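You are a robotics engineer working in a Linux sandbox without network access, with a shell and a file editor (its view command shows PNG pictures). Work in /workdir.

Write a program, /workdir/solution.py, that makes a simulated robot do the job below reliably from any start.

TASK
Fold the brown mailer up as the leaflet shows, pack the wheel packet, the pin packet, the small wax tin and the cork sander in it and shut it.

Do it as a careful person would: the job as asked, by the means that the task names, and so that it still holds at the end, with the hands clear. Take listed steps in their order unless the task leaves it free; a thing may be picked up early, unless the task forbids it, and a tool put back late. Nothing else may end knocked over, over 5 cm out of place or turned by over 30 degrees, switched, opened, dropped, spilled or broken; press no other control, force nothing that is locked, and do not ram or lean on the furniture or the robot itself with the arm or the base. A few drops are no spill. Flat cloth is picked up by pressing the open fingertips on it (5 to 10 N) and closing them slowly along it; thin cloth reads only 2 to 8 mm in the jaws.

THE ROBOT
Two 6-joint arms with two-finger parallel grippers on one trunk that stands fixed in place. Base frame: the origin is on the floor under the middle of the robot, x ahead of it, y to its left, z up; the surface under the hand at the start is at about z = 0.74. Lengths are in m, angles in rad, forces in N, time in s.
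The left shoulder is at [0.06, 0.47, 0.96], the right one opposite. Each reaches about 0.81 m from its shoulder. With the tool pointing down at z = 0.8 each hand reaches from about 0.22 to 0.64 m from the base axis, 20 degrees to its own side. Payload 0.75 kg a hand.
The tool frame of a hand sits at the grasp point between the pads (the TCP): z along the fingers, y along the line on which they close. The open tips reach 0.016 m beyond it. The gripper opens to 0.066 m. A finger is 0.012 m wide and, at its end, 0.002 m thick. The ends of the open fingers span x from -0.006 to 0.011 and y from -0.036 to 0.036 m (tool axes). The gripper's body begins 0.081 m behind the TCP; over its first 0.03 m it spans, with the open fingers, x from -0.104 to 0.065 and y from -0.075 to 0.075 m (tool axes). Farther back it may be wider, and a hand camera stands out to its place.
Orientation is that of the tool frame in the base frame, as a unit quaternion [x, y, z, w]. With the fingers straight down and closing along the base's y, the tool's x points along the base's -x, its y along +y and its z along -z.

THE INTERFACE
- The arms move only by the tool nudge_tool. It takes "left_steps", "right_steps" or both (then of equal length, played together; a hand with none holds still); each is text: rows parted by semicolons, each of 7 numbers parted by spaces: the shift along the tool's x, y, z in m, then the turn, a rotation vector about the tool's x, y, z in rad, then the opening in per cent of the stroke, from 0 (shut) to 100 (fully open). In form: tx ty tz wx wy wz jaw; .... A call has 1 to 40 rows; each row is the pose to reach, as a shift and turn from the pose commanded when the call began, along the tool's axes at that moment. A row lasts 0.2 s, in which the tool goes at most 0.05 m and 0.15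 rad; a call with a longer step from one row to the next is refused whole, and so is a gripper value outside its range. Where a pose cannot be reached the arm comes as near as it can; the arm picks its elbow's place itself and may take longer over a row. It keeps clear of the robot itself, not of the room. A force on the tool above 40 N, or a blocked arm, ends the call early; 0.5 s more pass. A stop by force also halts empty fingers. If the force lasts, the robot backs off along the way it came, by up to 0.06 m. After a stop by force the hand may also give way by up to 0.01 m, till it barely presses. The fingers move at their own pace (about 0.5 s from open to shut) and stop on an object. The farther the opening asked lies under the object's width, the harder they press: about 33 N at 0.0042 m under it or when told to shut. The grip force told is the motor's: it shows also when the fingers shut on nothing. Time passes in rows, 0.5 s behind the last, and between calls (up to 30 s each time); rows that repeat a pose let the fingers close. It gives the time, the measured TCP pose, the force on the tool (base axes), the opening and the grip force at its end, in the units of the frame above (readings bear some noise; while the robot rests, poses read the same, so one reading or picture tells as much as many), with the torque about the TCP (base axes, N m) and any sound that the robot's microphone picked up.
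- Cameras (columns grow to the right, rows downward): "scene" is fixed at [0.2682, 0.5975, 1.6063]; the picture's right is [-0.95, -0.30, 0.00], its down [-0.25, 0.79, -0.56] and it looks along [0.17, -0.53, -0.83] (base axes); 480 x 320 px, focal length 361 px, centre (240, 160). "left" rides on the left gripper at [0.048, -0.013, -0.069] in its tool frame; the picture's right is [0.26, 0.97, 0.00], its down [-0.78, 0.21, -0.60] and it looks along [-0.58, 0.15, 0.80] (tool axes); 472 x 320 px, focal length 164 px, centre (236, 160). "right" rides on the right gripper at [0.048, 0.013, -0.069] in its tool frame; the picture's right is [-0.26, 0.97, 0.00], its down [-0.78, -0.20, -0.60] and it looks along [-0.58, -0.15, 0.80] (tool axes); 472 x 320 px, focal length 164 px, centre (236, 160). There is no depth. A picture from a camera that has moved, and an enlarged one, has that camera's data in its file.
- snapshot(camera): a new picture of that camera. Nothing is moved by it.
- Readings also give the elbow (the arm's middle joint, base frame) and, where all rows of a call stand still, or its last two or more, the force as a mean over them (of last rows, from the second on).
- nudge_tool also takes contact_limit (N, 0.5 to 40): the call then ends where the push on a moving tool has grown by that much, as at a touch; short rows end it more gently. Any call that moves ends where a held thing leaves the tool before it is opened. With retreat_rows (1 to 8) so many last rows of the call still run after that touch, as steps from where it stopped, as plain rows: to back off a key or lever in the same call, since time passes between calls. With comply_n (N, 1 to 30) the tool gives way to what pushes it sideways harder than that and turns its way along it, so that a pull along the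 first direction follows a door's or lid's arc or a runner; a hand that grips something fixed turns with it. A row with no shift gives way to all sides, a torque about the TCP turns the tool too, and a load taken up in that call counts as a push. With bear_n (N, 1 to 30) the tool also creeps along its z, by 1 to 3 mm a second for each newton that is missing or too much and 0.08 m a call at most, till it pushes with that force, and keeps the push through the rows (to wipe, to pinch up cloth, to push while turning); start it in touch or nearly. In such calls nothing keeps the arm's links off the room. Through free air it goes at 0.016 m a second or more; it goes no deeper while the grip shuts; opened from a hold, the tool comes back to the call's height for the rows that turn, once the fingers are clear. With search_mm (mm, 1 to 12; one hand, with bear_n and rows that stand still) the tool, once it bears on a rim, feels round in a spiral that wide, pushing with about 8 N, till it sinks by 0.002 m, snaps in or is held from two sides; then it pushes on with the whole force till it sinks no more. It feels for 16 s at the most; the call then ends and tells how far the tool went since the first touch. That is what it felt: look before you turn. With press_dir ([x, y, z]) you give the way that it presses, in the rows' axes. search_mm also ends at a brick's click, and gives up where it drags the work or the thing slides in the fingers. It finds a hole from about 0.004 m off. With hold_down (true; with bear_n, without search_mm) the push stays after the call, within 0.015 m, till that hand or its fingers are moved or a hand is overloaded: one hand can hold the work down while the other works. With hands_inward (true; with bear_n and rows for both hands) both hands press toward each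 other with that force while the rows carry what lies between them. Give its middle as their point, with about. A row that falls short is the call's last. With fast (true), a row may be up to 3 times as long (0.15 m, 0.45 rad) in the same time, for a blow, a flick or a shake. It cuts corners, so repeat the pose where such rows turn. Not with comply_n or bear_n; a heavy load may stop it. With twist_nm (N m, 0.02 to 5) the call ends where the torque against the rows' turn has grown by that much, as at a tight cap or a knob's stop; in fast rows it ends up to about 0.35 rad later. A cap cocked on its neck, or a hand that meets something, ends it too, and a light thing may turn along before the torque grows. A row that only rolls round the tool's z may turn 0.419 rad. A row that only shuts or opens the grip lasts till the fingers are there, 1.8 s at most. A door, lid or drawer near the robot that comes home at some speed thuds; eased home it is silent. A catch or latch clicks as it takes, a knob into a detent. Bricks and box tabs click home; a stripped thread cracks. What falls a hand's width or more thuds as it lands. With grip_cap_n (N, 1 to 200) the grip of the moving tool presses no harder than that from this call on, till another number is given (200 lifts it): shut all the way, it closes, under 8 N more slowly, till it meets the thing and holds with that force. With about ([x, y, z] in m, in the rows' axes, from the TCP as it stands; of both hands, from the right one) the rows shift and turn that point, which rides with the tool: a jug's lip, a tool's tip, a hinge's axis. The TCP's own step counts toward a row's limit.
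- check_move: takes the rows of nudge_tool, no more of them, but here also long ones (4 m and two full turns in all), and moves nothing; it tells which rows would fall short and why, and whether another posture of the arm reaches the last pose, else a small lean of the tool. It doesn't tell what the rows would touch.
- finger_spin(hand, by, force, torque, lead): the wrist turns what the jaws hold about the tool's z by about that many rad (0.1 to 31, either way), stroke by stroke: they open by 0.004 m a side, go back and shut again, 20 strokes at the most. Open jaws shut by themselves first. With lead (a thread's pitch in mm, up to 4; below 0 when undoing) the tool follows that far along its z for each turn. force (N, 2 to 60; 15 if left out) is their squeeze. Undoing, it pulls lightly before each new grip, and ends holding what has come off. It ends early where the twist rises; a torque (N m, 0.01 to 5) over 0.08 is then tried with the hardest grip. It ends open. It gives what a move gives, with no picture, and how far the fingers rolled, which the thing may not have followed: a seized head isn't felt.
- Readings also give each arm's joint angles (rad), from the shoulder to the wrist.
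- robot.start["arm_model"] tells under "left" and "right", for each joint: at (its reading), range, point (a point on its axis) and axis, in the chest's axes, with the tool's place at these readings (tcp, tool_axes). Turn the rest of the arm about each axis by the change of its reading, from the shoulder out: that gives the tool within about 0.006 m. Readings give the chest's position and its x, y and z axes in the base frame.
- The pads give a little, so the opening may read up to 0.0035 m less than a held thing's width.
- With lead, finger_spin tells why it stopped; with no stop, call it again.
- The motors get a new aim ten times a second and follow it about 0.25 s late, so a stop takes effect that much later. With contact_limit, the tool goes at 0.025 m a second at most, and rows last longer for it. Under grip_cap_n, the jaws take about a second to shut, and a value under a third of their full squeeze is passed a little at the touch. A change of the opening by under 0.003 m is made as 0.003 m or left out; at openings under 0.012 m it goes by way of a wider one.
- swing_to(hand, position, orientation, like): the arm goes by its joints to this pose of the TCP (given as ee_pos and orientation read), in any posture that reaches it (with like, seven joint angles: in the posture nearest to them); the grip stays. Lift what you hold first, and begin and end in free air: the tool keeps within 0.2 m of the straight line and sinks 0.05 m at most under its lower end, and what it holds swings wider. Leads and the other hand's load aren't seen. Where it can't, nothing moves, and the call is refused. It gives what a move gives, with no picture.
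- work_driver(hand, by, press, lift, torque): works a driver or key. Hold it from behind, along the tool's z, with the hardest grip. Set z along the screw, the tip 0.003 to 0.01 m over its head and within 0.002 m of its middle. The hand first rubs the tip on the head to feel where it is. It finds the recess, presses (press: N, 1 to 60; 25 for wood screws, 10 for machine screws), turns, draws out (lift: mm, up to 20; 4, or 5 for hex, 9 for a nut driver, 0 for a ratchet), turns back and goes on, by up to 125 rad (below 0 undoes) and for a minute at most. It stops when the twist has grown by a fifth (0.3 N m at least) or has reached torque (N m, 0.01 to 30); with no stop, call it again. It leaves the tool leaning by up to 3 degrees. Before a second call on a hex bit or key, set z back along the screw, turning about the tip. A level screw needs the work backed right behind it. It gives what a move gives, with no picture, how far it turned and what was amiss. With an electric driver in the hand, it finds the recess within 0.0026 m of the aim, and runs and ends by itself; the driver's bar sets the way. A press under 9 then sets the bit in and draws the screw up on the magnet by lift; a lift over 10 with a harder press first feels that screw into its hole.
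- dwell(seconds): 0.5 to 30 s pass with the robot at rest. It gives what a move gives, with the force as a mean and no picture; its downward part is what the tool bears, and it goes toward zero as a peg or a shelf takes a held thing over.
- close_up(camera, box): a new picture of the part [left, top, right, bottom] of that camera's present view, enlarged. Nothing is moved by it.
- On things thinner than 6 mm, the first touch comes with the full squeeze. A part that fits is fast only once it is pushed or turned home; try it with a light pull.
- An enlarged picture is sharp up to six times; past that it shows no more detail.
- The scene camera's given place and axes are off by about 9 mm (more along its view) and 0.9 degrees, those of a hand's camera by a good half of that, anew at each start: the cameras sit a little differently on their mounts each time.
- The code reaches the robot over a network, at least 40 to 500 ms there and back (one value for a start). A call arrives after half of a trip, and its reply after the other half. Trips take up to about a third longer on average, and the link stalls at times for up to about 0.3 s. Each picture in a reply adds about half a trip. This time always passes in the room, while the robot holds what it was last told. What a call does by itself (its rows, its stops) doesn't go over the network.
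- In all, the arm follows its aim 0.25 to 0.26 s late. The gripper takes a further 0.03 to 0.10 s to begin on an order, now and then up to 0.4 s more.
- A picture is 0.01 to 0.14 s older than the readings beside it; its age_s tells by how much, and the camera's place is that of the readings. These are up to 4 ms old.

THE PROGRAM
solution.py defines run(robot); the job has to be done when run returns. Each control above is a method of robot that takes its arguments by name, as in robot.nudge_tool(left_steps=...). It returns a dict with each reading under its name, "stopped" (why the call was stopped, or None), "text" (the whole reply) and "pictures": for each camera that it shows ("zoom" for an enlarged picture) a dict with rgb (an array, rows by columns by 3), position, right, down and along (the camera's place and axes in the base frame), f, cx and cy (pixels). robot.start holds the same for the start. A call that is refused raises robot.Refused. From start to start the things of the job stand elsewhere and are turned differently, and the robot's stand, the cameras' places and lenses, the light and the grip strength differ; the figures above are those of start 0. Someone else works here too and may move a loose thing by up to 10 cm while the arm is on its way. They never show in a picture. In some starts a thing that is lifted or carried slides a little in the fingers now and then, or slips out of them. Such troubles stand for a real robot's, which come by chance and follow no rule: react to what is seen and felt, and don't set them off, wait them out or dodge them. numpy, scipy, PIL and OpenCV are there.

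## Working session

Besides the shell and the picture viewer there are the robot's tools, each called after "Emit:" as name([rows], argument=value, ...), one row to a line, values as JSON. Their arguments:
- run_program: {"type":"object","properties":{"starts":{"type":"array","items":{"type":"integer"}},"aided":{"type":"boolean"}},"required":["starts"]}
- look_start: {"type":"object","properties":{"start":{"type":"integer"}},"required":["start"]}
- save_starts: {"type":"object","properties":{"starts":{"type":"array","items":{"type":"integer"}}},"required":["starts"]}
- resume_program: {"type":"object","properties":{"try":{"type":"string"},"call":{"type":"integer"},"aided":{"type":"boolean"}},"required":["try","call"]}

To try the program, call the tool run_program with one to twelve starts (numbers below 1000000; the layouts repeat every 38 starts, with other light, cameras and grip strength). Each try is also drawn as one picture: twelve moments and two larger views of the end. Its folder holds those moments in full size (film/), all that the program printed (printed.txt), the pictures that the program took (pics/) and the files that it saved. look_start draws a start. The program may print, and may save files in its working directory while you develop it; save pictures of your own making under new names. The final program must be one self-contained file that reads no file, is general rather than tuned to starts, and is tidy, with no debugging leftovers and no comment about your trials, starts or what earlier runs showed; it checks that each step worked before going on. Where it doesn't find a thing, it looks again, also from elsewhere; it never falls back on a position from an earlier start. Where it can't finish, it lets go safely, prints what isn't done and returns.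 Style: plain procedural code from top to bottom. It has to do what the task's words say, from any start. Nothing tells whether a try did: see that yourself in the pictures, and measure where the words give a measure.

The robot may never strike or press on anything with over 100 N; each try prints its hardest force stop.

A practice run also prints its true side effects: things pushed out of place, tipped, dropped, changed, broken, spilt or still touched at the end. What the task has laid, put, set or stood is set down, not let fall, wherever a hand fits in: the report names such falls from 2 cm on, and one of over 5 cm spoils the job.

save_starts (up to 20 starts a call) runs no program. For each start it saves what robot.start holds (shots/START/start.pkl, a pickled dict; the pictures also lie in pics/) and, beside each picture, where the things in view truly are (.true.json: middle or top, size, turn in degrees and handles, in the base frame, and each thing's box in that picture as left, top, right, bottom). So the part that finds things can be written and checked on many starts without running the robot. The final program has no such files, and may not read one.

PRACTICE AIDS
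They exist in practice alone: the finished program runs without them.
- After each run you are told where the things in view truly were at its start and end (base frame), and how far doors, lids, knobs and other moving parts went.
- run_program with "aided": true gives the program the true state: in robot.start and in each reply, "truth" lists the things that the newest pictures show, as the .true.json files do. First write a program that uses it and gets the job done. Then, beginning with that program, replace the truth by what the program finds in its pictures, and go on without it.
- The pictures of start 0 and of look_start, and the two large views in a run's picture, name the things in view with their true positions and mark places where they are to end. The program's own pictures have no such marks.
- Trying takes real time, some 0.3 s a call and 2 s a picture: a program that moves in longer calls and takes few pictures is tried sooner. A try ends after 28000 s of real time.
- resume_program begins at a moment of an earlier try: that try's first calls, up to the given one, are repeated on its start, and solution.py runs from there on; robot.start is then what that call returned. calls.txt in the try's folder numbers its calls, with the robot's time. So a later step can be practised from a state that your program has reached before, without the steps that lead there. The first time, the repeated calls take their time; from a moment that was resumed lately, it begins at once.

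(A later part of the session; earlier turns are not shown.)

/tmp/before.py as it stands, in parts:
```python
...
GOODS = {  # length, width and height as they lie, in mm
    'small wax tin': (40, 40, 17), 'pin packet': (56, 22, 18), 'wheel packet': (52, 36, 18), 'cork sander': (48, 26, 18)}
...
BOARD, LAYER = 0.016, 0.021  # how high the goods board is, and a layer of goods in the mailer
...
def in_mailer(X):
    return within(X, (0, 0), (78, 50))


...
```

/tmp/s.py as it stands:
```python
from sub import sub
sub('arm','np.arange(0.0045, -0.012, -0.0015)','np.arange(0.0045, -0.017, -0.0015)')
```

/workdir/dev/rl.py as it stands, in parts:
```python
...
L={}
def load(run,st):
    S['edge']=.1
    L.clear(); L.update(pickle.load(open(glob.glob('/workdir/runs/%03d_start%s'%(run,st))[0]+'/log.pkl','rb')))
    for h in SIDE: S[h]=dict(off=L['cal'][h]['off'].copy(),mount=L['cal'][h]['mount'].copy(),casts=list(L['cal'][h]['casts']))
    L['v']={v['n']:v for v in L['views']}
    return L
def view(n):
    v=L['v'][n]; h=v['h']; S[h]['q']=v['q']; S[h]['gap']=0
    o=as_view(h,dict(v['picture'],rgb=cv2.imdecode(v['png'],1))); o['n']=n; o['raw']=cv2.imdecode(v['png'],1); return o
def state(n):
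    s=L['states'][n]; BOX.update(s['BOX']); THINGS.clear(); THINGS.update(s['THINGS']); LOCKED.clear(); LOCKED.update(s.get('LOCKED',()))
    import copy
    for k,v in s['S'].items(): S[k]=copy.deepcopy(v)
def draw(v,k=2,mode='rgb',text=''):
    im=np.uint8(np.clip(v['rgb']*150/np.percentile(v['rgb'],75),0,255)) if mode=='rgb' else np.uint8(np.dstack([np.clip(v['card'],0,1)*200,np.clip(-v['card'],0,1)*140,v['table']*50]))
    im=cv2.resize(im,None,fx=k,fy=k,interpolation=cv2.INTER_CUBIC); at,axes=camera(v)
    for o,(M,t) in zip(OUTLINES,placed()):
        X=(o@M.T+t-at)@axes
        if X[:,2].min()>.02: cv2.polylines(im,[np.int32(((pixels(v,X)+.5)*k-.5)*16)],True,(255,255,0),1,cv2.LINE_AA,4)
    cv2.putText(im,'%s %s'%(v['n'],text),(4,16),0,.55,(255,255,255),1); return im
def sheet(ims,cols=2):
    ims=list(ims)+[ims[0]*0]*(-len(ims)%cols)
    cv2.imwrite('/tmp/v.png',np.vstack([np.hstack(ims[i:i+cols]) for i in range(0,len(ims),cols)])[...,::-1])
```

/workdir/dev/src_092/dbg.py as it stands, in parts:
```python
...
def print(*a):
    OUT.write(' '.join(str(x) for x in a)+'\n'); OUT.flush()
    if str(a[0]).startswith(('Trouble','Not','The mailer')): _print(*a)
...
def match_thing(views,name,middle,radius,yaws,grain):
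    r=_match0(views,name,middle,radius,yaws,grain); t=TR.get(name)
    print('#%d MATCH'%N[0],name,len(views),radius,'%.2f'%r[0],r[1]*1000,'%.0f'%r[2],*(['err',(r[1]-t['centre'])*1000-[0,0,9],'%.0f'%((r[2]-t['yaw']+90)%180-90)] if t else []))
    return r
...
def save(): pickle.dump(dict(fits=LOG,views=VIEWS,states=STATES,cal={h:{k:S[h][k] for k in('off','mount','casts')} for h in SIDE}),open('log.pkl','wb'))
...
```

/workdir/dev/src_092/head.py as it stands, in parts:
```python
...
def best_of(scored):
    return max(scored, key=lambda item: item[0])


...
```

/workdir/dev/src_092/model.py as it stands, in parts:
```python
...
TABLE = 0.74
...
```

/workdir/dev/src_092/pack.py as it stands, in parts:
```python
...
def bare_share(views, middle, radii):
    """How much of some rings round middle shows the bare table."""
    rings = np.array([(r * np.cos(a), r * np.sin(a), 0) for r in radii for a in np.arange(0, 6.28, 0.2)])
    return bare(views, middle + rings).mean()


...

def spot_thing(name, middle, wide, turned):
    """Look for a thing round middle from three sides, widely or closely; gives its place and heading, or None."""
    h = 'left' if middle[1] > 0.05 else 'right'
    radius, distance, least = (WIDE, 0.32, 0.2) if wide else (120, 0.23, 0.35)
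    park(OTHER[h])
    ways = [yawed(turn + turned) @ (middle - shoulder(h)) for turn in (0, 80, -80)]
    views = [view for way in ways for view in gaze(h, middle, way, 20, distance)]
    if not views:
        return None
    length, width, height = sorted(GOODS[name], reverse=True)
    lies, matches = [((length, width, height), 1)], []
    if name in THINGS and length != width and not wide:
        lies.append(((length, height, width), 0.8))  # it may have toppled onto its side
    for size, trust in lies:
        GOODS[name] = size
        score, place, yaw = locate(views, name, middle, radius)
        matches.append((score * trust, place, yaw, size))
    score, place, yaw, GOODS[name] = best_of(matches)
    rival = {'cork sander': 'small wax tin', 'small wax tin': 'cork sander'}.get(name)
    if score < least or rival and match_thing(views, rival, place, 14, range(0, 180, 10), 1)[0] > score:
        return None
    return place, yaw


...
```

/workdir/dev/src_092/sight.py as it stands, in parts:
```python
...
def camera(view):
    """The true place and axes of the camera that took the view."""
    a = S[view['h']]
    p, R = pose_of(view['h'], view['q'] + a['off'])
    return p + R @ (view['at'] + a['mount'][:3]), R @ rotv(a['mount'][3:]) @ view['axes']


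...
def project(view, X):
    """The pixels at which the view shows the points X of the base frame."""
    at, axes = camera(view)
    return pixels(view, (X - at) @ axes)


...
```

```bash
cd /workdir && python3 - <<'E'
from PIL import Image, ImageDraw
d='/workdir/runs/094_start1064/pics/'
fs=['863','866','869','875','880','892']
im=Image.new('RGB',(472*3,640))
for k,f in enumerate(fs):
    a=Image.open(d+f+'_right.png').convert('RGB'); ImageDraw.Draw(a).text((4,4),f,fill='yellow'); im.paste(a,((k%3)*472,(k//3)*320))
im.save('/tmp/v.png')
E
cat src/roam.py | head -150; ls dev | tr '\n' ' '
```

```text
# ---------------------------------------------------------------- moving about and looking

def face_points():
    """Points spread over every panel, with the panel's number."""
    rows = []
    for k, outline in enumerate(OUTLINES):
        low, high = outline.min(0), outline.max(0)
        grid = [(u, v) for u in np.arange(low[0] + 6, high[0], 10) for v in np.arange(low[1] + 6, high[1], 10)]
        rows += [(k, *at, CARD / 2) for at in grid if cv2.pointPolygonTest(np.float32(outline[:, :2]), at, False) > 0]
    rows = np.array(rows)
    return np.r_[rows[:, 0].astype(int), RIM_PANEL], np.r_[rows[:, 1:], RIM]


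FACE_PANEL, FACE = face_points()


def balls(h, q, jaw):
    """The middles and radii of balls that enclose the hand and the forearm."""
    fingers = [(0, s * (jaw / 2 + y), -z, r) for s in (1, -1)
               for y, z, r in ((2, 4, 5), (5, 16, 10), (9, 33, 15), (13, 53, 20), (16, 75, 25))]
    rail = [(0, y, -102, 21) for y in (-60, -30, 0, 30, 60)]
    body = [(50, -13 * SIDE[h], -99, 21), (-10, 0, -132, 32), (-52, 0, -134, 28), (-90, 0, -134, 30)]
    wrist = [(0, 0, -175, 40), (0, 0, -216, 42)]
    parts = np.array(fingers + rail + body + wrist) / 1000
    P, R = tip_pose(h, q)
    X = P + parts[:, :3] @ R.T
    elbow = shoulder(h) + UPPER * (rotv(UP * -SIDE[h] * q[0]) @ rotv([0, q[1] + BEND, 0]))[:, 2]
    return np.r_[X, np.linspace(X[-1], elbow, 6)[1:]], np.r_[parts[:, 3], [0.045] * 5]


def surroundings(h, but=None):
    """What an arm has to keep clear of: the mailer and the goods as points, and the other arm as balls."""
    M, t = (np.array(part)[FACE_PANEL] for part in zip(*placed()))
    points = [np.einsum('nij,nj->ni', M, FACE) + t] + [top_face(name) for name in THINGS if name != but]
    other = S[OTHER[h]]
    return cKDTree(np.vstack(points)), balls(OTHER[h], other['q'], other['jaw'])


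def room(h, q, jaw, around):
    """The arm's least distance from the mailer and goods, the other arm, the table, the stand and the leaflet."""
    tree, (others, radii) = around
    X, r = balls(h, q, jaw)
    height = X[:, 2] - TABLE
    gaps = [tree.query(X)[0], (np.linalg.norm(X[:, None] - others, axis=2) - radii).min(1) - 0.02, height,
            np.maximum(X[:, 0] - 0.18, X[:, 2] - 0.835), 0.61 - X[:, 0] + 0.3 * height]
    return (np.min(gaps, axis=0) - r).min()


def upright(R):
    axis = np.cross(R[:, 2], -UP)
    return rotv(axis / (np.linalg.norm(axis) + 1e-9) * np.arccos(np.clip(-R[2, 2], -1, 1))) @ R


def travel(h, P, R, jaw):
    """Take the hand through free air to a pose, by the first of some ways that keeps clear of everything."""
    start, goal = S[h]['want'], reading_for(h, P, R)
    if goal is None:
        raise Trouble('the %s arm cannot reach %s' % (h, np.round(P, 3)))
    around, wide = surroundings(h), max(jaw, S[h]['jaw'])
    need = [min(0.025, room(h, q, wide, around) - 0.002) for q in (start, goal)]

    def stops(P, R):
        yield None
        for rise, axes in ((0.04, R), (0.09, upright(R)), (0.17, upright(R))):
            for aside in (0, D(0, -0.07, 0), unit((P - W(0, 30, 0)) * [1, 1, 0]) * 0.07):
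                if easy(h, P + UP * rise + aside, axes):
                    yield reading_for(h, P + UP * rise + aside, axes)

    ways = [[start] + [q for q in (a, b) if q is not None] + [goal] for a in stops(*aim(h)) for b in stops(P, R)]
    costs = [3, 3, 3, 1, 1, 0.5]  # of turning each joint
    ways.sort(key=lambda way: np.linalg.norm(np.diff(way, axis=0) * costs, axis=1).sum() + 0.1 * len(way))
    best, ends = (-9, None), [aim(h)[0], P]
    for way in ways:
        rows, spare = [q for a, b in zip(way, way[1:]) for q in sweep(h, a, b) + [b]], 9
        for q in rows:
            asked = min(0.025, *[n + 0.25 * np.linalg.norm(tip_pose(h, q)[0] - end) for n, end in zip(need, ends)])
            spare = min(spare, room(h, q, wide, around) - asked)
            if spare < best[0]:
                break
        if spare > best[0]:
            best = spare, rows
        if spare > 0:
            break
    play(h, [(q, jaw) for q in best[1][:-1]], learn=True)


def lift_off(h):
    if S[h]['pressing']:
        settle(h)
        away(h, UP * 0.035)


def park(h):
    """Take the hand out of the other's way."""
    lift_off(h)
    P = np.array([0.33, 0.58, 0.98]) if h == 'left' else np.array([0.35, -0.35, 0.95])
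    if np.linalg.norm(aim(h)[0] - P) > 0.02:
        travel(h, P, frame(-UP, np.cross(UP, P - shoulder(h))), S[h]['jaw'])


def snapshot(h):
    call('dwell', seconds=0.5)
    return as_view(h, call('snapshot', camera=h)['pictures'][h])


def gaze(h, target, way, tilt, distance, spins=range(-150, 151, 30)):
    """A view of the target, looking as nearly as the arm can along the level way; a list of one, or none."""
    a, options = S[h], []
    for aside, steeper, farther in np.ndindex(5, 3, 2):
        d = leaning(yawed(20 * (aside - 2)) @ way, tilt - 10 * steeper)
        for spin in spins:
            R = frame(d, np.cross(UP, target - shoulder(h))) @ yawed(spin * SIDE[h]) @ frame(a['ray'], [0, 1, 0]).T
            P = target - d * (distance + 0.05 * farther) + R @ (TIP - a['lens'])
            if easy(h, P, R):
                q = reading_for(h, P, R)
                options.append((abs(aside - 2) + steeper + farther + 0.3 * np.abs(q - a['want']).max(), q))
    around = surroundings(h)
    for _, q in sorted(options, key=lambda option: option[0]):
        if room(h, q, 66, around) > 0.03:
            travel(h, *tip_pose(h, q), 66)
            return [snapshot(h)]
    return []


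def fits(views, share):
    seen, wrong = agreement(views)
    return seen > 40 * len(views) and wrong < share * seen


ROUND = {  # azimuth from the arm's own direction, tilt, distance and spin of the views that calibrate each arm
    'left': [(-30, 40, 0.38, -150), (-30, 40, 0.38, 90), (0, 17, 0.42, 0), (-120, 40, 0.26, -150), (90, 40, 0.26, -30),
             (-60, 40, 0.32, -60), (0, 40, 0.26, 60), (120, 20, 0.26, 90), (-90, 40, 0.26, 60), (60, 40, 0.26, -120)],
    'right': [(30, 40, 0.32, 30), (-30, 40, 0.26, -30), (0, 40, 0.38, -120), (-60, 40, 0.38, -150),
              (0, 40, 0.38, 150), (30, 20, 0.38, 150)]}


def survey(h, target, some):
    return [view for azimuth, tilt, distance, spin in some
            for view in gaze(h, target, yawed(azimuth * SIDE[h]) @ (target - shoulder(h)), tilt, distance, [spin])]


def table_edge(views):
    """How far ahead the table surely begins."""
    for x in np.arange(0.16, 0.32, 0.005):
        if bare(views, np.linspace([x, -0.3, TABLE], [x, 0.6, TABLE], 90)).mean() > 0.3:
            break
    return x + 0.008


def calibrate():
arm.py b.sh base.py clear.py dbg.py ends.py exp.py exp_ears.py exp_full.py exp_walls.py exp_wrap.py exp_wrap2.py exp_wrap3.py exph.py feas.py final_086.py final_090.py final_092.py flatfit.py fold2.py gd.py gev.py gev.sh goods.py gset.pkl gset.py head.py kin.py ld.py lid.py lint.py matplotlib_free.py mock.py model.py moved.py moves.py o.sh plot.py pr.py py.sh reach.py refit.py rl.py s.sh seq.py sheet.py sight.py sq.py src_077 src_081 src_084 src_086 src_087 src_090 src_092 station.py steps.py sub.py t.py tableedge.py top.py view.py vl.py x.sh 
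```

View /tmp/v.png

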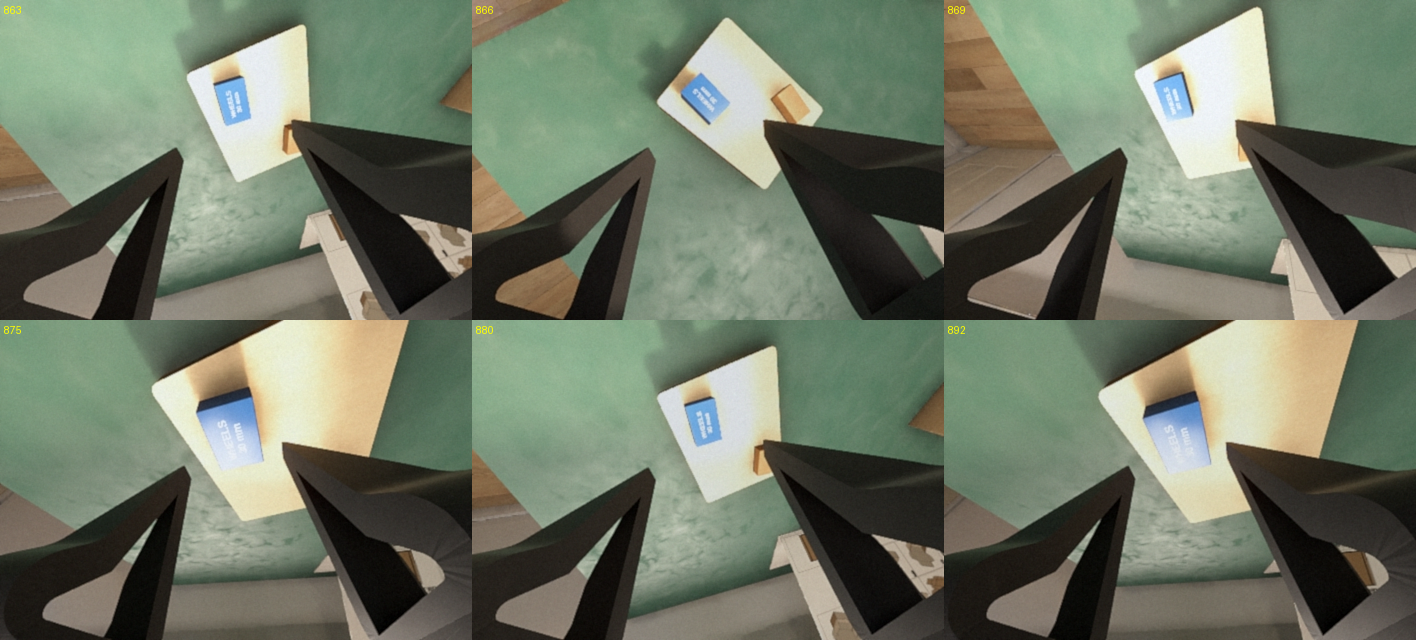

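```bash
cd /workdir && cat src/dbg.py; cat src/mk.py; cat dev/rl.py | head -40; grep -n "def as_view" -A32 src/sight.py; sed -n 150,175p src/roam.py
```

```text
# ---- development only ----
import pickle, sys, copy
np.set_printoptions(precision=1, suppress=True, linewidth=200)
LOG=[]; TR={}; SEEN=[]; LAST={}; N=[0]; VIEWS=[]
OUT=open('out.txt','w')
_print=print
def print(*a):
    OUT.write(' '.join(str(x) for x in a)+'\n'); OUT.flush()
    if str(a[0]).startswith(('Trouble','Not','The mailer')): _print(*a)
SHORT={'front wall':'front','back wall':'back','lid':'lid','tuck flap':'flap'}
for _s,_t in(('left','L'),('right','R')):
    SHORT.update({_s+' outer wall':'outer'+_t,_s+' wall top':'top'+_t,_s+' inner wall':'inner'+_t,_s+' front ear':'earF'+_t,_s+' back ear':'earB'+_t,_s+' lid wing':'wing'+_t})
def _truth(r):
    if 'truth' in r:
        SEEN.clear()
        for t in r['truth']:
            n=t['name'].replace('brown mailer ',''); n=SHORT.get(n,n); TR[n]=t; SEEN.append(n)
def chain():
    f=sys._getframe(2); o=[]
    while f and f.f_code.co_name not in('attempt','run'):
        if f.f_code.co_name[0]!='_' and f.f_code.co_name not in('call','play','<listcomp>','<genexpr>'): o.append(f.f_code.co_name)
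        f=f.f_back
    return o[::-1]
def boxerr():
    m=TR.get('brown mailer')
    if not m or 'brown mailer' not in SEEN: return ''
    d=(np.array(m['centre'])-W(0,0,1.5))@box_frame()[1]*1000
    return '| box %.0f %.0f %.0f y%.0f t%d'%(*d,(m['yaw']-BOX['yaw']+180)%360-180,m['tilt'])
def changed():
    o=[]
    for n in SEEN:
        if 'now' in TR[n]:
            if abs(TR[n]['now']-LAST.get(n,0))>1.5: o.append('%s=%.0f'%(n,TR[n]['now'])); LAST[n]=TR[n]['now']
        elif n in GOODS:
            c=np.array(TR[n]['centre'])
            c2=(c-TR['brown mailer']['centre'])@yawed(TR['brown mailer']['yaw']) if 'brown mailer' in TR else c
            if n in LAST and abs(c-LAST[n]).max()>.003 and abs(c2-LAST[n+'2']).max()>.003: o.append('%s=%s y%.0f t%d'%(n[:5],np.round((c-W(0,0,0))@box_frame()[1]*1000),TR[n]['yaw'],TR[n]['tilt'])); LAST[n]=c; LAST[n+'2']=c2
            LAST.setdefault(n,c); LAST.setdefault(n+'2',c2)
    return ' '.join(o)
_call0=call
def call(name,**args):
    r=_call0(name,**args); _truth(r); N[0]+=1; c=chain()
    if name=='nudge_tool' or name=='swing_to':
        h=args.get('hand') or ('left' if 'left_steps' in args else 'right'); ch=changed()
        extra=' '.join([l for l in r['text'].split('\n') if l.startswith('heard')]+([r['stopped'].replace('the commanded pose is now the measured one','').replace('stopped in ','').replace(' hand)',')')[:90]] if r['stopped'] else [])+([r['text'][r['text'].index('out of reach'):][50:150]] if 'out of reach' in r['text'] else []))
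        if ch or extra or not ('travel' in c or 'land' in c or 'settle' in c):
            print('  #%d'%N[0],'>'.join(c[1:] or c),h[0],(tip(h)-W(0,0,0))@box_frame()[1]*1000,'F%d,%d,%d'%tuple(S[h]['f']@box_frame()[1]),'g%.1f'%(S[h]['gap']*1000),boxerr(),ch,extra)
    return r
_as_view0=as_view
def as_view(h,picture):
    v=_as_view0(h,picture); v['n']=N[0]
    VIEWS.append(dict(n=N[0],h=h,q=v['q'],gap=S[h]['gap'],chain=chain(),picture={k:x for k,x in picture.items() if k!='rgb'},png=cv2.imencode('.png',picture['rgb'])[1],truth={k:TR[k] for k in SEEN},box=dict(BOX),things=dict(THINGS)))
    return v
STATES={}
def _keep(tag):
    STATES[N[0]]=dict(tag=tag,LOCKED=set(LOCKED),BOX=dict(BOX),THINGS=dict(THINGS),S={k:(copy.deepcopy(v) if k in SIDE else v) for k,v in S.items() if k!='robot'})
_fit0=fit_mailer
def fit_mailer(views,loose):
    e=dict(BOX); ok=_fit0(views,loose); LOG.append(dict(views=[v['n'] for v in views],loose=loose,expected=e,got=dict(BOX),ok=ok))
    bad=' '.join('%s=%.0f(%.0f)'%(n,BOX[n],TR[n]['now']) if n in SEEN else '%s=%.0f'%(n,BOX[n]) for n in CREASES if (n in loose and len(loose)<8) or (n in SEEN and abs(BOX[n]-TR[n]['now'])>5))
    print('#%d LOOK'%N[0],'ok' if ok else 'BAD',agreement(views),'%.3f %.3f %.1f'%(BOX['x'],BOX['y'],BOX['yaw']),boxerr(),bad); _keep('look')
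    return ok
_match0=match_thing
def match_thing(views,name,middle,radius,yaws,grain):
    r=_match0(views,name,middle,radius,yaws,grain); t=TR.get(name)
    print('#%d MATCH'%N[0],name,len(views),radius,'%.2f'%r[0],r[1]*1000,'%.0f'%r[2],*(['err',(r[1]-t['centre'])*1000-[0,0,9],'%.0f'%((r[2]-t['yaw']+90)%180-90)] if t else []))
    return r
_attempt0=attempt
def attempt(step,*args):
    print('#%d STEP'%N[0],step.__name__,*args); _keep('step'); return _attempt0(step,*args)
_cal0=calibrate
def calibrate():
    _cal0(); print('#%d CAL'%N[0],'%.3f %.3f %.1f'%(BOX['x'],BOX['y'],BOX['yaw']),boxerr(),*[np.degrees(S[h]['off']) for h in SIDE])
FINE={}
_play0=play
def play(h,rows,**o):
    n=next((FINE[c] for c in chain() if c in FINE),0) if 'bear_n' not in o and 'travel' not in chain() else 0
    if not n: return _play0(h,rows,**o)
    return all(_play0(h,rows[i:i+n],**o) for i in range(0,len(rows),n))
def save(): pickle.dump(dict(fits=LOG,views=VIEWS,states=STATES,cal={h:{k:S[h][k] for k in('off','mount','casts')} for h in SIDE}),open('log.pkl','wb'))
_run0=run; _steps0=steps
RESUME=None; FIRST=0; UPTO=99
def steps(): return _steps0()[FIRST:UPTO]
def run(robot):
    global calibrate,begin
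    if RESUME:
        def begin(robot):
            S.update(robot=robot); st=pickle.loads(RESUME); N[0]=st['n']
            for k,v in st['S'].items(): S[k]=v
            BOX.update(st['BOX']); THINGS.update(st['THINGS']); LOCKED.update(st.get('LOCKED',()))
        def calibrate(): pass
    try: _run0(robot)
    finally: save()
"""mk.py [final] | [upto=N] [run=R start=S call=N first=K]  -> solution.py"""
import sys,pickle,glob,py_compile
o=dict(a.split('=') if '=' in a else (a,1) for a in sys.argv[1:])
src=''.join(open('/workdir/src/%s.py'%f).read() for f in 'head kin arm model sight goods roam work pack lid main'.split())
if 'final' not in o:
    src+=open('/workdir/src/dbg.py').read()
    if 'upto' in o: src+='UPTO=%s\n'%o['upto']
    if 'run' in o:
        d=glob.glob('/workdir/runs/%03d_start%s'%(int(o['run']),o.get('start','*')))[0]; L=pickle.load(open(d+'/log.pkl','rb'))['states']
        n=int(o['call']); st=dict(L[n],n=n)
        src+='FIRST=%s\nRESUME=%r\n'%(o['first'],pickle.dumps(st,2))
    if 'fine' in o: src+='FINE=%r\n'%{k.split(':')[0]:int(k.split(':')[1]) for k in o['fine'].split(',')}
    if 'extra' in o: src+=open(o['extra']).read()
open('/workdir/solution.py','w').write(src); py_compile.compile('/workdir/solution.py',doraise=True)
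"""offline harness for src: load(run,start) -> L ; view(n)"""
import sys,pickle,glob,numpy as np,cv2
src=''.join(open('/workdir/src/%s.py'%f).read() for f in 'head kin arm model sight goods roam work pack lid main'.split())
exec(compile(src,'src','exec'),globals())
np.set_printoptions(precision=2,suppress=True,linewidth=200)
SHORT={'front wall':'front','back wall':'back','lid':'lid','tuck flap':'flap'}
L={}
def load(run,st):
    S['edge']=.1
    L.clear(); L.update(pickle.load(open(glob.glob('/workdir/runs/%03d_start%s'%(run,st))[0]+'/log.pkl','rb')))
    for h in SIDE: S[h]=dict(off=L['cal'][h]['off'].copy(),mount=L['cal'][h]['mount'].copy(),casts=list(L['cal'][h]['casts']))
    L['v']={v['n']:v for v in L['views']}
    return L
def view(n):
    v=L['v'][n]; h=v['h']; S[h]['q']=v['q']; S[h]['gap']=0
    o=as_view(h,dict(v['picture'],rgb=cv2.imdecode(v['png'],1))); o['n']=n; o['raw']=cv2.imdecode(v['png'],1); return o
def state(n):
    s=L['states'][n]; BOX.update(s['BOX']); THINGS.clear(); THINGS.update(s['THINGS']); LOCKED.clear(); LOCKED.update(s.get('LOCKED',()))
    import copy
    for k,v in s['S'].items(): S[k]=copy.deepcopy(v)
def draw(v,k=2,mode='rgb',text=''):
    im=np.uint8(np.clip(v['rgb']*150/np.percentile(v['rgb'],75),0,255)) if mode=='rgb' else np.uint8(np.dstack([np.clip(v['card'],0,1)*200,np.clip(-v['card'],0,1)*140,v['table']*50]))
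    im=cv2.resize(im,None,fx=k,fy=k,interpolation=cv2.INTER_CUBIC); at,axes=camera(v)
    for o,(M,t) in zip(OUTLINES,placed()):
        X=(o@M.T+t-at)@axes
        if X[:,2].min()>.02: cv2.polylines(im,[np.int32(((pixels(v,X)+.5)*k-.5)*16)],True,(255,255,0),1,cv2.LINE_AA,4)
    cv2.putText(im,'%s %s'%(v['n'],text),(4,16),0,.55,(255,255,255),1); return im
def sheet(ims,cols=2):
    ims=list(ims)+[ims[0]*0]*(-len(ims)%cols)
    cv2.imwrite('/tmp/v.png',np.vstack([np.hstack(ims[i:i+cols]) for i in range(0,len(ims),cols)])[...,::-1])
3:def as_view(h, picture):
4-    """A hand picture with what the fit needs: how far each pixel is card (+) or table (-), and the arm's readings."""
5-    rgb = picture['rgb'].astype(np.float32)
6-    soft = cv2.GaussianBlur(rgb, (0, 0), 0.9)
7-    if S[h]['gap'] > 0.06:  # the open fingers fill the lower corners, and they are grey
8-        fingers = np.vstack([soft[200:, :150].reshape(-1, 3), soft[200:, -150:].reshape(-1, 3)]) + 4
9-        fingers = fingers[fingers[:, 1] >= min(29, np.percentile(fingers[:, 1], 70))]
10-        S[h]['casts'].append(np.median(fingers / fingers[:, 1:2], axis=0))
11-    cast = np.median(S[h]['casts'], axis=0).astype(np.float32)
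12-    rgb, soft = rgb / cast, soft / cast
13-    blown = picture['rgb'][..., 0] > 249  # card in full light
14-    tone = np.where(blown, 0.2, np.log((soft[..., 0] + 10) / (soft[..., 1] + 10)))
15-    contrast = np.where(blown, 40, rgb[..., 0] - rgb[..., 1])
16-    card = np.sign(tone) * np.clip((np.abs(tone) - 0.05) / 0.07, 0, 1)
17-    _, labels, stats, _ = cv2.connectedComponentsWithStats(np.uint8(card < -0.5))
18-    table = np.zeros(card.shape, np.uint8)
19-    green = np.uint8((card < -0.5) & (stats[labels, cv2.CC_STAT_AREA] > 700))
20-    if green.any():
21-        cv2.fillConvexPoly(table, cv2.convexHull(cv2.findNonZero(green)), 1)
22-    table = cv2.dilate(table, np.ones((11, 11)))
23-    p, R = pose_of(h, S[h]['q'])
24-    axes = np.column_stack([picture[key] for key in ('right', 'down', 'along')])
25-    view = dict(h=h, q=S[h]['q'].copy(), f=picture['f'], middle=np.array([picture['cx'], picture['cy']]) - 0.5,
26-                at=R.T @ (picture['position'] - p), axes=R.T @ axes,
27-                rgb=cv2.GaussianBlur(rgb, (0, 0), 0.6), contrast=cv2.GaussianBlur(contrast, (0, 0), 0.7))
28-    at, axes = camera(view)
29-    rows, columns = np.indices(card.shape)
30-    rays = np.dstack([columns - view['middle'][0], rows - view['middle'][1], 0 * rows + view['f']]) / view['f']
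31-    ahead = at[0] + rays @ axes[0] * (TABLE - at[2]) / np.minimum(rays @ axes[2], -0.01)
32-    card *= table * ((ahead > S['edge']) | (card < 0))  # the floor is as brown as the card
33-    return dict(view, table=table, card=card, rays=rays, shade=np.log(view['rgb'].mean(2) + 10))
34-
35-
def calibrate():
    """Find the flat blank, and from it the errors of the joints' readings and of the cameras' mounts."""
    place = [(BOX, 'x', 0.05), (BOX, 'y', 0.05), (BOX, 'yaw', 10)]
    errors = {h: [(S[h]['off'], k, s) for k, s in enumerate((0.02, 0.012, 0.012, 0.07, 0.03, 0.05))]
              + [(S[h]['mount'], k, 0.007) for k in range(6)] for h in SIDE}
    for x, y in ((0.37, 0.2), (0.37, 0.3), (0.35, 0.1), (0.37, 0.2)):
        park('right')
        views, guesses = survey('left', np.array([x, y, TABLE]), ROUND['left'][:3]), []
        for yaw in range(-180, 180, 30):
            BOX.update(x=x, y=y, yaw=yaw)
            S['left']['off'][:] = S['left']['mount'][:] = 0
            climb(views, [(BOX, 'x', 0.06), (BOX, 'y', 0.06), (BOX, 'yaw', 12)], 3)
            refine(views, place + errors['left'][:6], (20, 12, 8, 5, 3))
            guesses.append((np.subtract(*agreement(views)), dict(BOX), S['left']['off'].copy()))
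        score, box, S['left']['off'][:] = best_of(guesses)
        BOX.update(box)
        if score < 100:
            continue
        target = np.clip(W(0, 30, 0), [0.33, 0.14, 0], [0.40, 0.26, 1])
        views += survey('left', target, ROUND['left'][3:])
        refine(views, place + errors['left'], (16, 12, 8, 5, 3, 2))
        park('left')
        more = survey('right', target - [0, 0.1, 0], ROUND['right'])
        park('right')
        refine(more, errors['right'], (24, 24, 16, 12, 8, 5, 3, 2))
        refine(views + more, place + errors['left'] + errors['right'], (3, 2, 2, 2))
```

```bash
cd /workdir && python3 src/mk.py upto=14 && cat dev/o.sh dev/py.sh dev/sub.py; cat runs/094_start1064/pics/875_right.json | tr -d ' \n'
```

```text
# o.sh RUN START [from-call] [to-call] [grep -v pattern]
f=$(ls -d /workdir/runs/$(printf %03d $1)_start$2)/out.txt
awk -v a=${3:-0} -v b=${4:-99999} '{ if (match($0,/#[0-9]+/)) n=substr($0,RSTART+1,RLENGTH-1)+0; if (n>=a && n<=b) print }' $f | grep -v "${5:-heights\|>pinch>}" | sed -E 's/>go>follow//; s/np.float64//g; s/ +/ /g; s/\[ /[/; s/stopped in row [0-9]+ \([a-z ]+\): //' | cut -c1-${W:-150}
cd /workdir/dev; PYTHONPATH=/workdir/dev:$PYTHONPATH python3 "$@"
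def sub(f,a,b):
    f='/workdir/src/'+f+('' if f.endswith('.py') else '.py')
    s=open(f).read(); assert s.count(a)==1,(f,a,s.count(a)); open(f,'w').write(s.replace(a,b))
{"position":[0.313,-0.1904,0.8815],"right":[0.1332,0.9851,0.1093],"down":[0.6852,-0.1713,0.7079],"along":[0.716,-0.0194,-0.6978],"f":163.7,"cx":236.0,"cy":160.0,"age_s":0.075}
```

Emit:
run_program(starts=[1064], aided=true)

```text
start 1064: the program ran to its end; ended at 1808 s after 1093 calls; force stops 0; side effects: none; picture: runs/095_start1064/film.png
truly, at the start (base frame, m): brown mailer middle [0.326, 0.183, 0.741], turned -122.0 degrees; wheel packet middle [0.379, -0.19, 0.765], turned -167.0 degrees; brown mailer inside top [0.329, 0.181, 0.743], turned -122.0 degrees; pin packet middle [0.358, -0.121, 0.765], turned -154.0 degrees; small wax tin middle [0.468, -0.16, 0.765], turned 109.0 degrees; cork sander middle [0.445, -0.092, 0.765], turned -173.0 degrees; brown mailer back wall middle [0.399, 0.138, 0.741], turned to -0.0 degrees (shut 90.0, open 0.0); brown mailer lid middle [0.47, 0.095, 0.741], turned to -0.0 degrees (shut 90.0, open 0.0); brown mailer right back ear middle [0.338, 0.041, 0.741], turned to 0.0 degrees (shut 90.0, open 0.0); brown mailer left back ear middle [0.458, 0.237, 0.741], turned to 0.0 degrees (shut 90.0, open 0.0); brown mailer right lid wing middle [0.417, 0.006, 0.741], turned to 0.0 degrees (shut 90.0, open 0.0); goods board middle [0.413, -0.142, 0.748], turned 109.0 degrees; brown mailer left lid wing middle [0.525, 0.182, 0.741], turned to 0.0 degrees (shut 90.0, open 0.0); brown mailer right outer wall middle [0.262, 0.079, 0.741], turned to -0.0 degrees (shut 90.0, open 0.0); brown mailer left outer wall middle [0.39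, 0.288, 0.741], turned to -0.0 degrees (shut 90.0, open 0.0); brown mailer tuck flap middle [0.539, 0.053, 0.741], turned to -0.0 degrees (shut 90.0, open 0.0)
truly, at the end (base frame, m): brown mailer middle [0.387, 0.348, 0.741], turned 77.0 degrees; wheel packet middle [0.395, 0.316, 0.752], turned -103.0 degrees; brown mailer inside top [0.383, 0.349, 0.743], turned 77.0 degrees; pin packet middle [0.355, 0.328, 0.752], turned -105.0 degrees; small wax tin middle [0.371, 0.387, 0.752], turned -175.0 degrees; cork sander middle [0.445, -0.092, 0.765], turned -173.0 degrees; brown mailer right lid wing middle [0.355, 0.462, 0.855], turned to 0.7 degrees (shut 90.0, open 0.0); brown mailer tuck flap middle [0.33, 0.362, 0.935], turned to 0.0 degrees (shut 90.0, open 0.0); brown mailer right wall top middle [0.407, 0.436, 0.8], turned to 88.2 degrees (shut 90.0, open 0.0); brown mailer lid middle [0.331, 0.362, 0.854], turned to 0.2 degrees (shut 90.0, open 0.0); brown mailer right outer wall middle [0.408, 0.44, 0.771], turned to 89.5 degrees (shut 90.0, open 0.0); brown mailer right inner wall middle [0.406, 0.433, 0.771], turned to 91.1 degrees (shut 90.0, open 0.0); goods board middle [0.413, -0.142, 0.748], turned 109.0 degrees; brown mailer back wall middle [0.331, 0.361, 0.771], turned to 89.5 degrees (shut 90.0, open 0.0); brown mailer left lid wing middle [0.307, 0.261, 0.855], turned to 0.4 degrees (shut 90.0, open 0.0); brown mailer front wall middle [0.442, 0.335, 0.77], turned to 89.7 degrees (shut 90.0, open 0.0)
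truly, parts that move: brown mailer back wall turns from 90 (shut) to 0 (open) degrees: -0 at the start, -0.2 to 154.2 on the way, 89.5 at the end; brown mailer lid turns from 90 (shut) to 0 (open) degrees: -0 at the start, -0 to 0.3 on the way, 0.2 at the end; brown mailer right back ear turns from 90 (shut) to 0 (open) degrees: 0 at the start, -23 to 156.5 on the way, 89.5 at the end; brown mailer left back ear turns from 90 (shut) to 0 (open) degrees: 0 at the start, -54.9 to 146 on the way, 89.5 at the end; brown mailer right lid wing turns from 90 (shut) to 0 (open) degrees: 0 at the start, 0 to 0.7 on the way, 0.7 at the end; brown mailer left lid wing turns from 90 (shut) to 0 (open) degrees: 0 at the start, -0.3 to 0.5 on the way, 0.4 at the end; brown mailer right outer wall turns from 90 (shut) to 0 (open) degrees: -0 at the start, -3.1 to 90.4 on the way, 89.5 at the end; brown mailer left outer wall turns from 90 (shut) to 0 (open) degrees: -0 at the start, -0.1 to 90.4 on the way, 89.6 at the end
Trouble: the wheel packet would not go in
The mailer is folded, packed and shut.
```

```bash
cd /workdir && python3 src/mk.py final && grep "MATCH" runs/095_start1064/out.txt | grep -E " 1 30 " | sed -E 's/ +/ /g' | cut -c1-110; grep "MATCH wheel" runs/095_start1064/out.txt | grep " 10 " | head -4 | sed -E 's/ +/ /g'
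```

```text
#648 MATCH small wax tin 1 30 0.76 [ 460. -168. 773.] 0 err [-8. -8. -1.] 71
#651 MATCH small wax tin 1 30 0.70 [ 460. -167. 773.] 0 err [-8. -7. -1.] 71
#672 MATCH small wax tin 1 30 0.97 [311. 101. 757.] 0 err [-2. -7. -1.] -5
#675 MATCH small wax tin 1 30 0.95 [311. 102. 757.] 0 err [-2. -6. -1.] -5
#723 MATCH pin packet 1 30 0.69 [ 353. -129. 774.] 24 err [-5. -8. 0.] -2
#726 MATCH pin packet 1 30 0.28 [ 370. -151. 774.] 28 err [-7. -6. 0.] 2
#742 MATCH pin packet 1 30 0.68 [ 372. -152. 774.] 26 err [-5. -7. 0.] -0
#745 MATCH pin packet 1 30 0.59 [ 371. -153. 774.] 26 err [-6. -8. 0.] -0
#766 MATCH pin packet 1 30 0.90 [308. 98. 758.] 77 err [-2. -6. 0.] 0
#769 MATCH pin packet 1 30 0.91 [307. 98. 758.] 77 err [-3. -6. 0.] 0
#818 MATCH wheel packet 1 30 0.32 [ 387. -197. 758.] 10 err [ 8. -7. -16.] -3
#834 MATCH wheel packet 1 30 0.33 [ 386. -197. 758.] 12 err [ 7. -7. -16.] -2
#850 MATCH wheel packet 1 30 0.32 [ 387. -197. 758.] 12 err [ 8. -7. -16.] -2
#866 MATCH wheel packet 1 30 0.34 [ 387. -197. 758.] 12 err [ 8. -7. -16.] -2
#882 MATCH wheel packet 1 30 0.30 [ 388. -197. 758.] 8 err [ 9. -7. -16.] -4
#898 MATCH wheel packet 1 30 0.34 [ 387. -197. 758.] 12 err [ 8. -7. -16.] -2
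#914 MATCH wheel packet 1 30 0.34 [ 386. -197. 758.] 12 err [ 7. -7. -16.] -2
#930 MATCH wheel packet 1 30 0.32 [ 387. -197. 758.] 12 err [ 8. -7. -16.] -2
#946 MATCH wheel packet 1 30 0.30 [ 386. -197. 758.] 12 err [ 7. -7. -16.] -2
#976 MATCH wheel packet 1 30 0.31 [ 387. -197. 758.] 12 err [ 8. -7. -16.] -2
#992 MATCH wheel packet 1 30 0.31 [ 386. -197. 758.] 12 err [ 7. -7. -16.] -2
#1008 MATCH wheel packet 1 30 0.29 [ 386. -197. 758.] 14 err [ 7. -7. -16.] 2
#1024 MATCH wheel packet 1 30 0.31 [ 387. -197. 758.] 13 err [ 8. -7. -16.] 0
#1040 MATCH wheel packet 1 30 0.65 [ 373. -197. 774.] 12 err [-6. -7. 0.] -2
#1043 MATCH wheel packet 1 30 0.61 [ 372. -197. 774.] 12 err [-7. -7. 0.] -2
#1064 MATCH wheel packet 1 30 0.90 [309. 101. 758.] 74 err [-3. -6. 0.] -2
#1067 MATCH wheel packet 1 30 0.86 [309. 101. 758.] 74 err [-3. -6. 0.] -2
#803 MATCH wheel packet 3 200 0.61 [ 374. -196. 758.] 10 err [ -5. -6. -16.] -3
#803 MATCH wheel packet 3 200 0.65 [ 374. -196. 774.] 10 err [-5. -6. 0.] -3
#803 MATCH wheel packet 3 10 0.69 [ 375. -196. 758.] 13 err [ -4. -6. -16.] 0
#812 MATCH wheel packet 3 120 0.46 [ 377. -194. 758.] 10 err [ -2. -4. -16.] -3
```

```bash
cd /workdir && grep -n "def bare" -A12 src/sight.py; cat > /tmp/a.py <<'E'
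from rl import *
load(95,1064)
ns=[n for n in L['v'] if 803<n<=818]; print(ns)
state(max(k for k in L['states'] if k<805))
V=[view(n) for n in ns]
P=np.array([.374,-.196,.774])
ims=[]
for v in V[:3]:
    print(v['n'],camera(v)[0],np.degrees(np.arctan2(np.hypot(*(camera(v)[0]-P)[:2]),(camera(v)[0]-P)[2])),bare_share([v],P,[.04]),bare_share([v],P-[0,0,.016],[.04]))
    im=draw(v,1,'card'); 
    for a in np.arange(0,6.28,.2):
        x=project(v,P+[.04*np.cos(a),.04*np.sin(a),0]); cv2.circle(im,tuple(np.int32(x)),1,(255,255,255))
    ims.append(im)
print(bare_share(V[:3],P,[.04]),bare_share(V[:3],P-[0,0,.016],[.04]))
for vs in (V[:3],V[:4]):
  print([round(match_thing(vs,'wheel packet',np.array([.374,-.196,z]),10,np.arange(4,20,1.5),1)[0],2) for z in (.758,.766,.774,.782)])
sheet(ims,3)
E
dev/py.sh /tmp/a.py
```

```text
57:def bare(views, X):
58-    """Which of the points X show the bare table in some view."""
59-    return np.any([sample(view['card'], project(view, X)) < -0.5 for view in views], axis=0)
60-
61-
62-def placed():
63-    """Each panel's axes (for mm) and origin in the base frame."""
64-    c, B = box_frame()
65-    return [(B @ M / 1000, c + B @ t / 1000) for M, t in fold(BOX).values()]
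66-
67-
68-OUTLINES = [np.array([(u, v, CARD / 2) for u, v in panel[3]]) for panel in PANELS.values()]
69-
[806, 809, 812, 815, 818]
806 [ 0.31 -0.25  0.97] 21.772503229233955 0.125 0.21875
809 [ 0.42 -0.26  0.97] 21.532541787839648 0.0625 0.1875
812 [ 0.31 -0.15  0.97] 21.545378915295913 0.25 0.15625
0.375 0.46875
[np.float32(0.48), np.float32(0.71), np.float32(0.76), np.float32(0.47)]
[np.float32(0.49), np.float32(0.71), np.float32(0.76), np.float32(0.47)]
```

View /tmp/v.png

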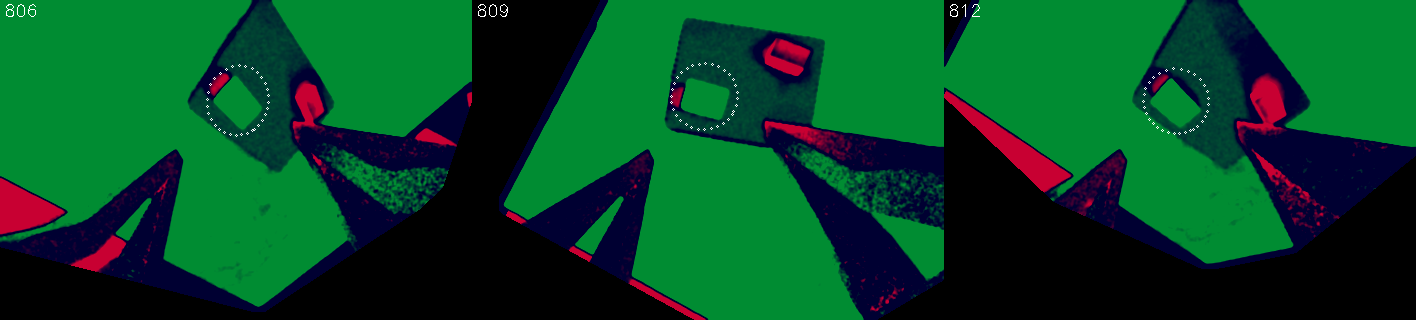

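```bash
cd /workdir && cat > /tmp/lev.py <<'E'
from rl import *
import os,re
rows=[]
for d in sorted(glob.glob('/workdir/runs/0[789]*_start*/log.pkl')):
    run,st=re.search(r'(\d+)_start(\d+)',d).groups()
    if int(run)<77: continue
    try: load(int(run),st)
    except Exception as e: continue
    vs=[v for v in L['views'] if 'spot_thing' in v['chain']]
    tags={n:s for n,s in L['states'].items()}
    out=open(d.replace('log.pkl','out.txt')).read()
    prev=0
    for m in re.finditer(r'#(\d+) MATCH ([a-z ]+) (\d) 120 ',out):
        n,name,k=int(m[1]),m[2],int(m[3])
        if n==prev: continue
        prev=n
        tri=[v for v in vs if v['n']<=n][-k:]
        t=next((v['truth'][name] for v in tri[::-1] if name in v['truth']),None)
        if not t: continue
        state(max(x for x in L['states'] if x<=n))
        c=np.array(t['centre'])
        if in_mailer(c): continue
        if len([r for r in rows if r[0]==(run,st,name,round(c[0],2))]): continue
        V=[view(v['n']) for v in tri]
        top=TABLE+GOODS[name][2]/1000
        _,place,yaw=best_of(match_thing(V,name,np.array([*c[:2],top+z]),24,range(0,180,10),2) for z in (0,BOARD))
        sc=[match_thing(V,name,np.array([*place[:2],top+z]),10,yaw+np.arange(-9,10,1.5),1)[0] for z in (0,BOARD)]
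        rows.append(((run,st,name,round(c[0],2)),c[2]>.757,k,*sc,bare_share(V,place,[.04])))
pickle.dump(rows,open('/tmp/lev.pkl','wb'))
E
time dev/py.sh /tmp/lev.py; python3 - <<'E'
import pickle,numpy as np
R=pickle.load(open('/tmp/lev.pkl','rb'))
for b in (True,False):
    r=[x for x in R if x[1]==b]; ratio=np.array([(x[4]/x[3] if b else x[3]/x[4]) for x in r]); sh=np.array([x[5] for x in r])
    print('board' if b else 'table',len(r),'ratio',np.percentile(ratio,[0,2,10,50,100]).round(2),'share',np.percentile(sh,[0,2,50,98,100]).round(2))
    for i in np.argsort(ratio)[:6]: print('  ',r[i][0][:3],r[i][2],np.round(r[i][3:],2))
E
```

```text
board 178 ratio [1.18 1.2  1.28 1.43 2.31] share [0.   0.06 0.22 0.42 0.84]
   ('084', '34', 'small wax tin') 3 [0.65 0.76 0.12]
   ('081', '23', 'cork sander') 3 [0.48 0.56 0.25]
   ('084', '14', 'cork sander') 3 [0.53 0.63 0.19]
   ('079', '0', 'small wax tin') 3 [0.63 0.76 0.16]
   ('084', '22', 'wheel packet') 3 [0.68 0.82 0.25]
   ('084', '31', 'small wax tin') 3 [0.66 0.8  0.22]
table 177 ratio [1.53 1.55 1.68 2.06 2.74] share [0.78 1.   1.   1.   1.  ]
   ('080', '11', 'small wax tin') 3 [0.95 0.62 1.  ]
   ('084', '32', 'small wax tin') 3 [0.94 0.61 1.  ]
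   ('079', '2', 'small wax tin') 3 [0.95 0.62 1.  ]
   ('084', '18', 'small wax tin') 3 [0.92 0.6  1.  ]
   ('080', '10', 'small wax tin') 3 [0.92 0.59 1.  ]
   ('079', '6', 'small wax tin') 3 [0.95 0.6  1.  ]
real	2m42.563s
user	2m40.018s
sys	0m1.720s
```

```bash
cd /workdir && python3 - <<'E'
import glob,re,numpy as np,collections
D=collections.defaultdict(list)
for f in sorted(glob.glob('runs/0[789]*_start*/out.txt')):
    if int(f[5:8])<79 or f[5:8]=='095': continue
    for m in re.finditer(r'MATCH ([a-z ]+) 1 (\d+) ([\d.]+) \[([^\]]*)\] (-?\d+) err \[([^\]]*)\]',open(f).read()):
        e=np.array(m[6].split(),float)
        D[m[1]].append((float(m[3]),f[5:-8],e))
for k,v in D.items():
    v.sort(key=lambda x:x[0]); print(k,len(v),[(a,b[:3]+b[9:],e.astype(int).tolist()) for a,b,e in v[:5]],np.median([a for a,_,_ in v]))
E
```

```text
small wax tin 87 [(0.1, '08012', [82, 9, -1]), (0.1, '0911035', [37, 51, -1]), (0.11, '08120', [-25, 38, -1]), (0.39, '08017', [-4, 12, -1]), (0.43, '08135', [0, 4, -1])] 0.87
pin packet 92 [(0.13, '08429', [15, -53, 0]), (0.3, '08124', [1, -4, 0]), (0.3, '08437', [10, -8, 0]), (0.34, '0795', [5, 0, 0]), (0.36, '08437', [0, -4, 0])] 0.88
wheel packet 85 [(0.14, '08010', [-54, 26, 0]), (0.52, '0790', [-4, -5, 0]), (0.52, '08015', [-3, -5, 0]), (0.61, '08522', [-1, -4, 0]), (0.7, '0911035', [-1, -4, 0])] 0.89
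cork sander 81 [(0.52, '08123', [-3, 1, 0]), (0.57, '08431', [-3, 1, 0]), (0.58, '08522', [-1, -2, 0]), (0.59, '08129', [1, -2, 0]), (0.59, '08425', [3, 0, 0])] 0.79
```

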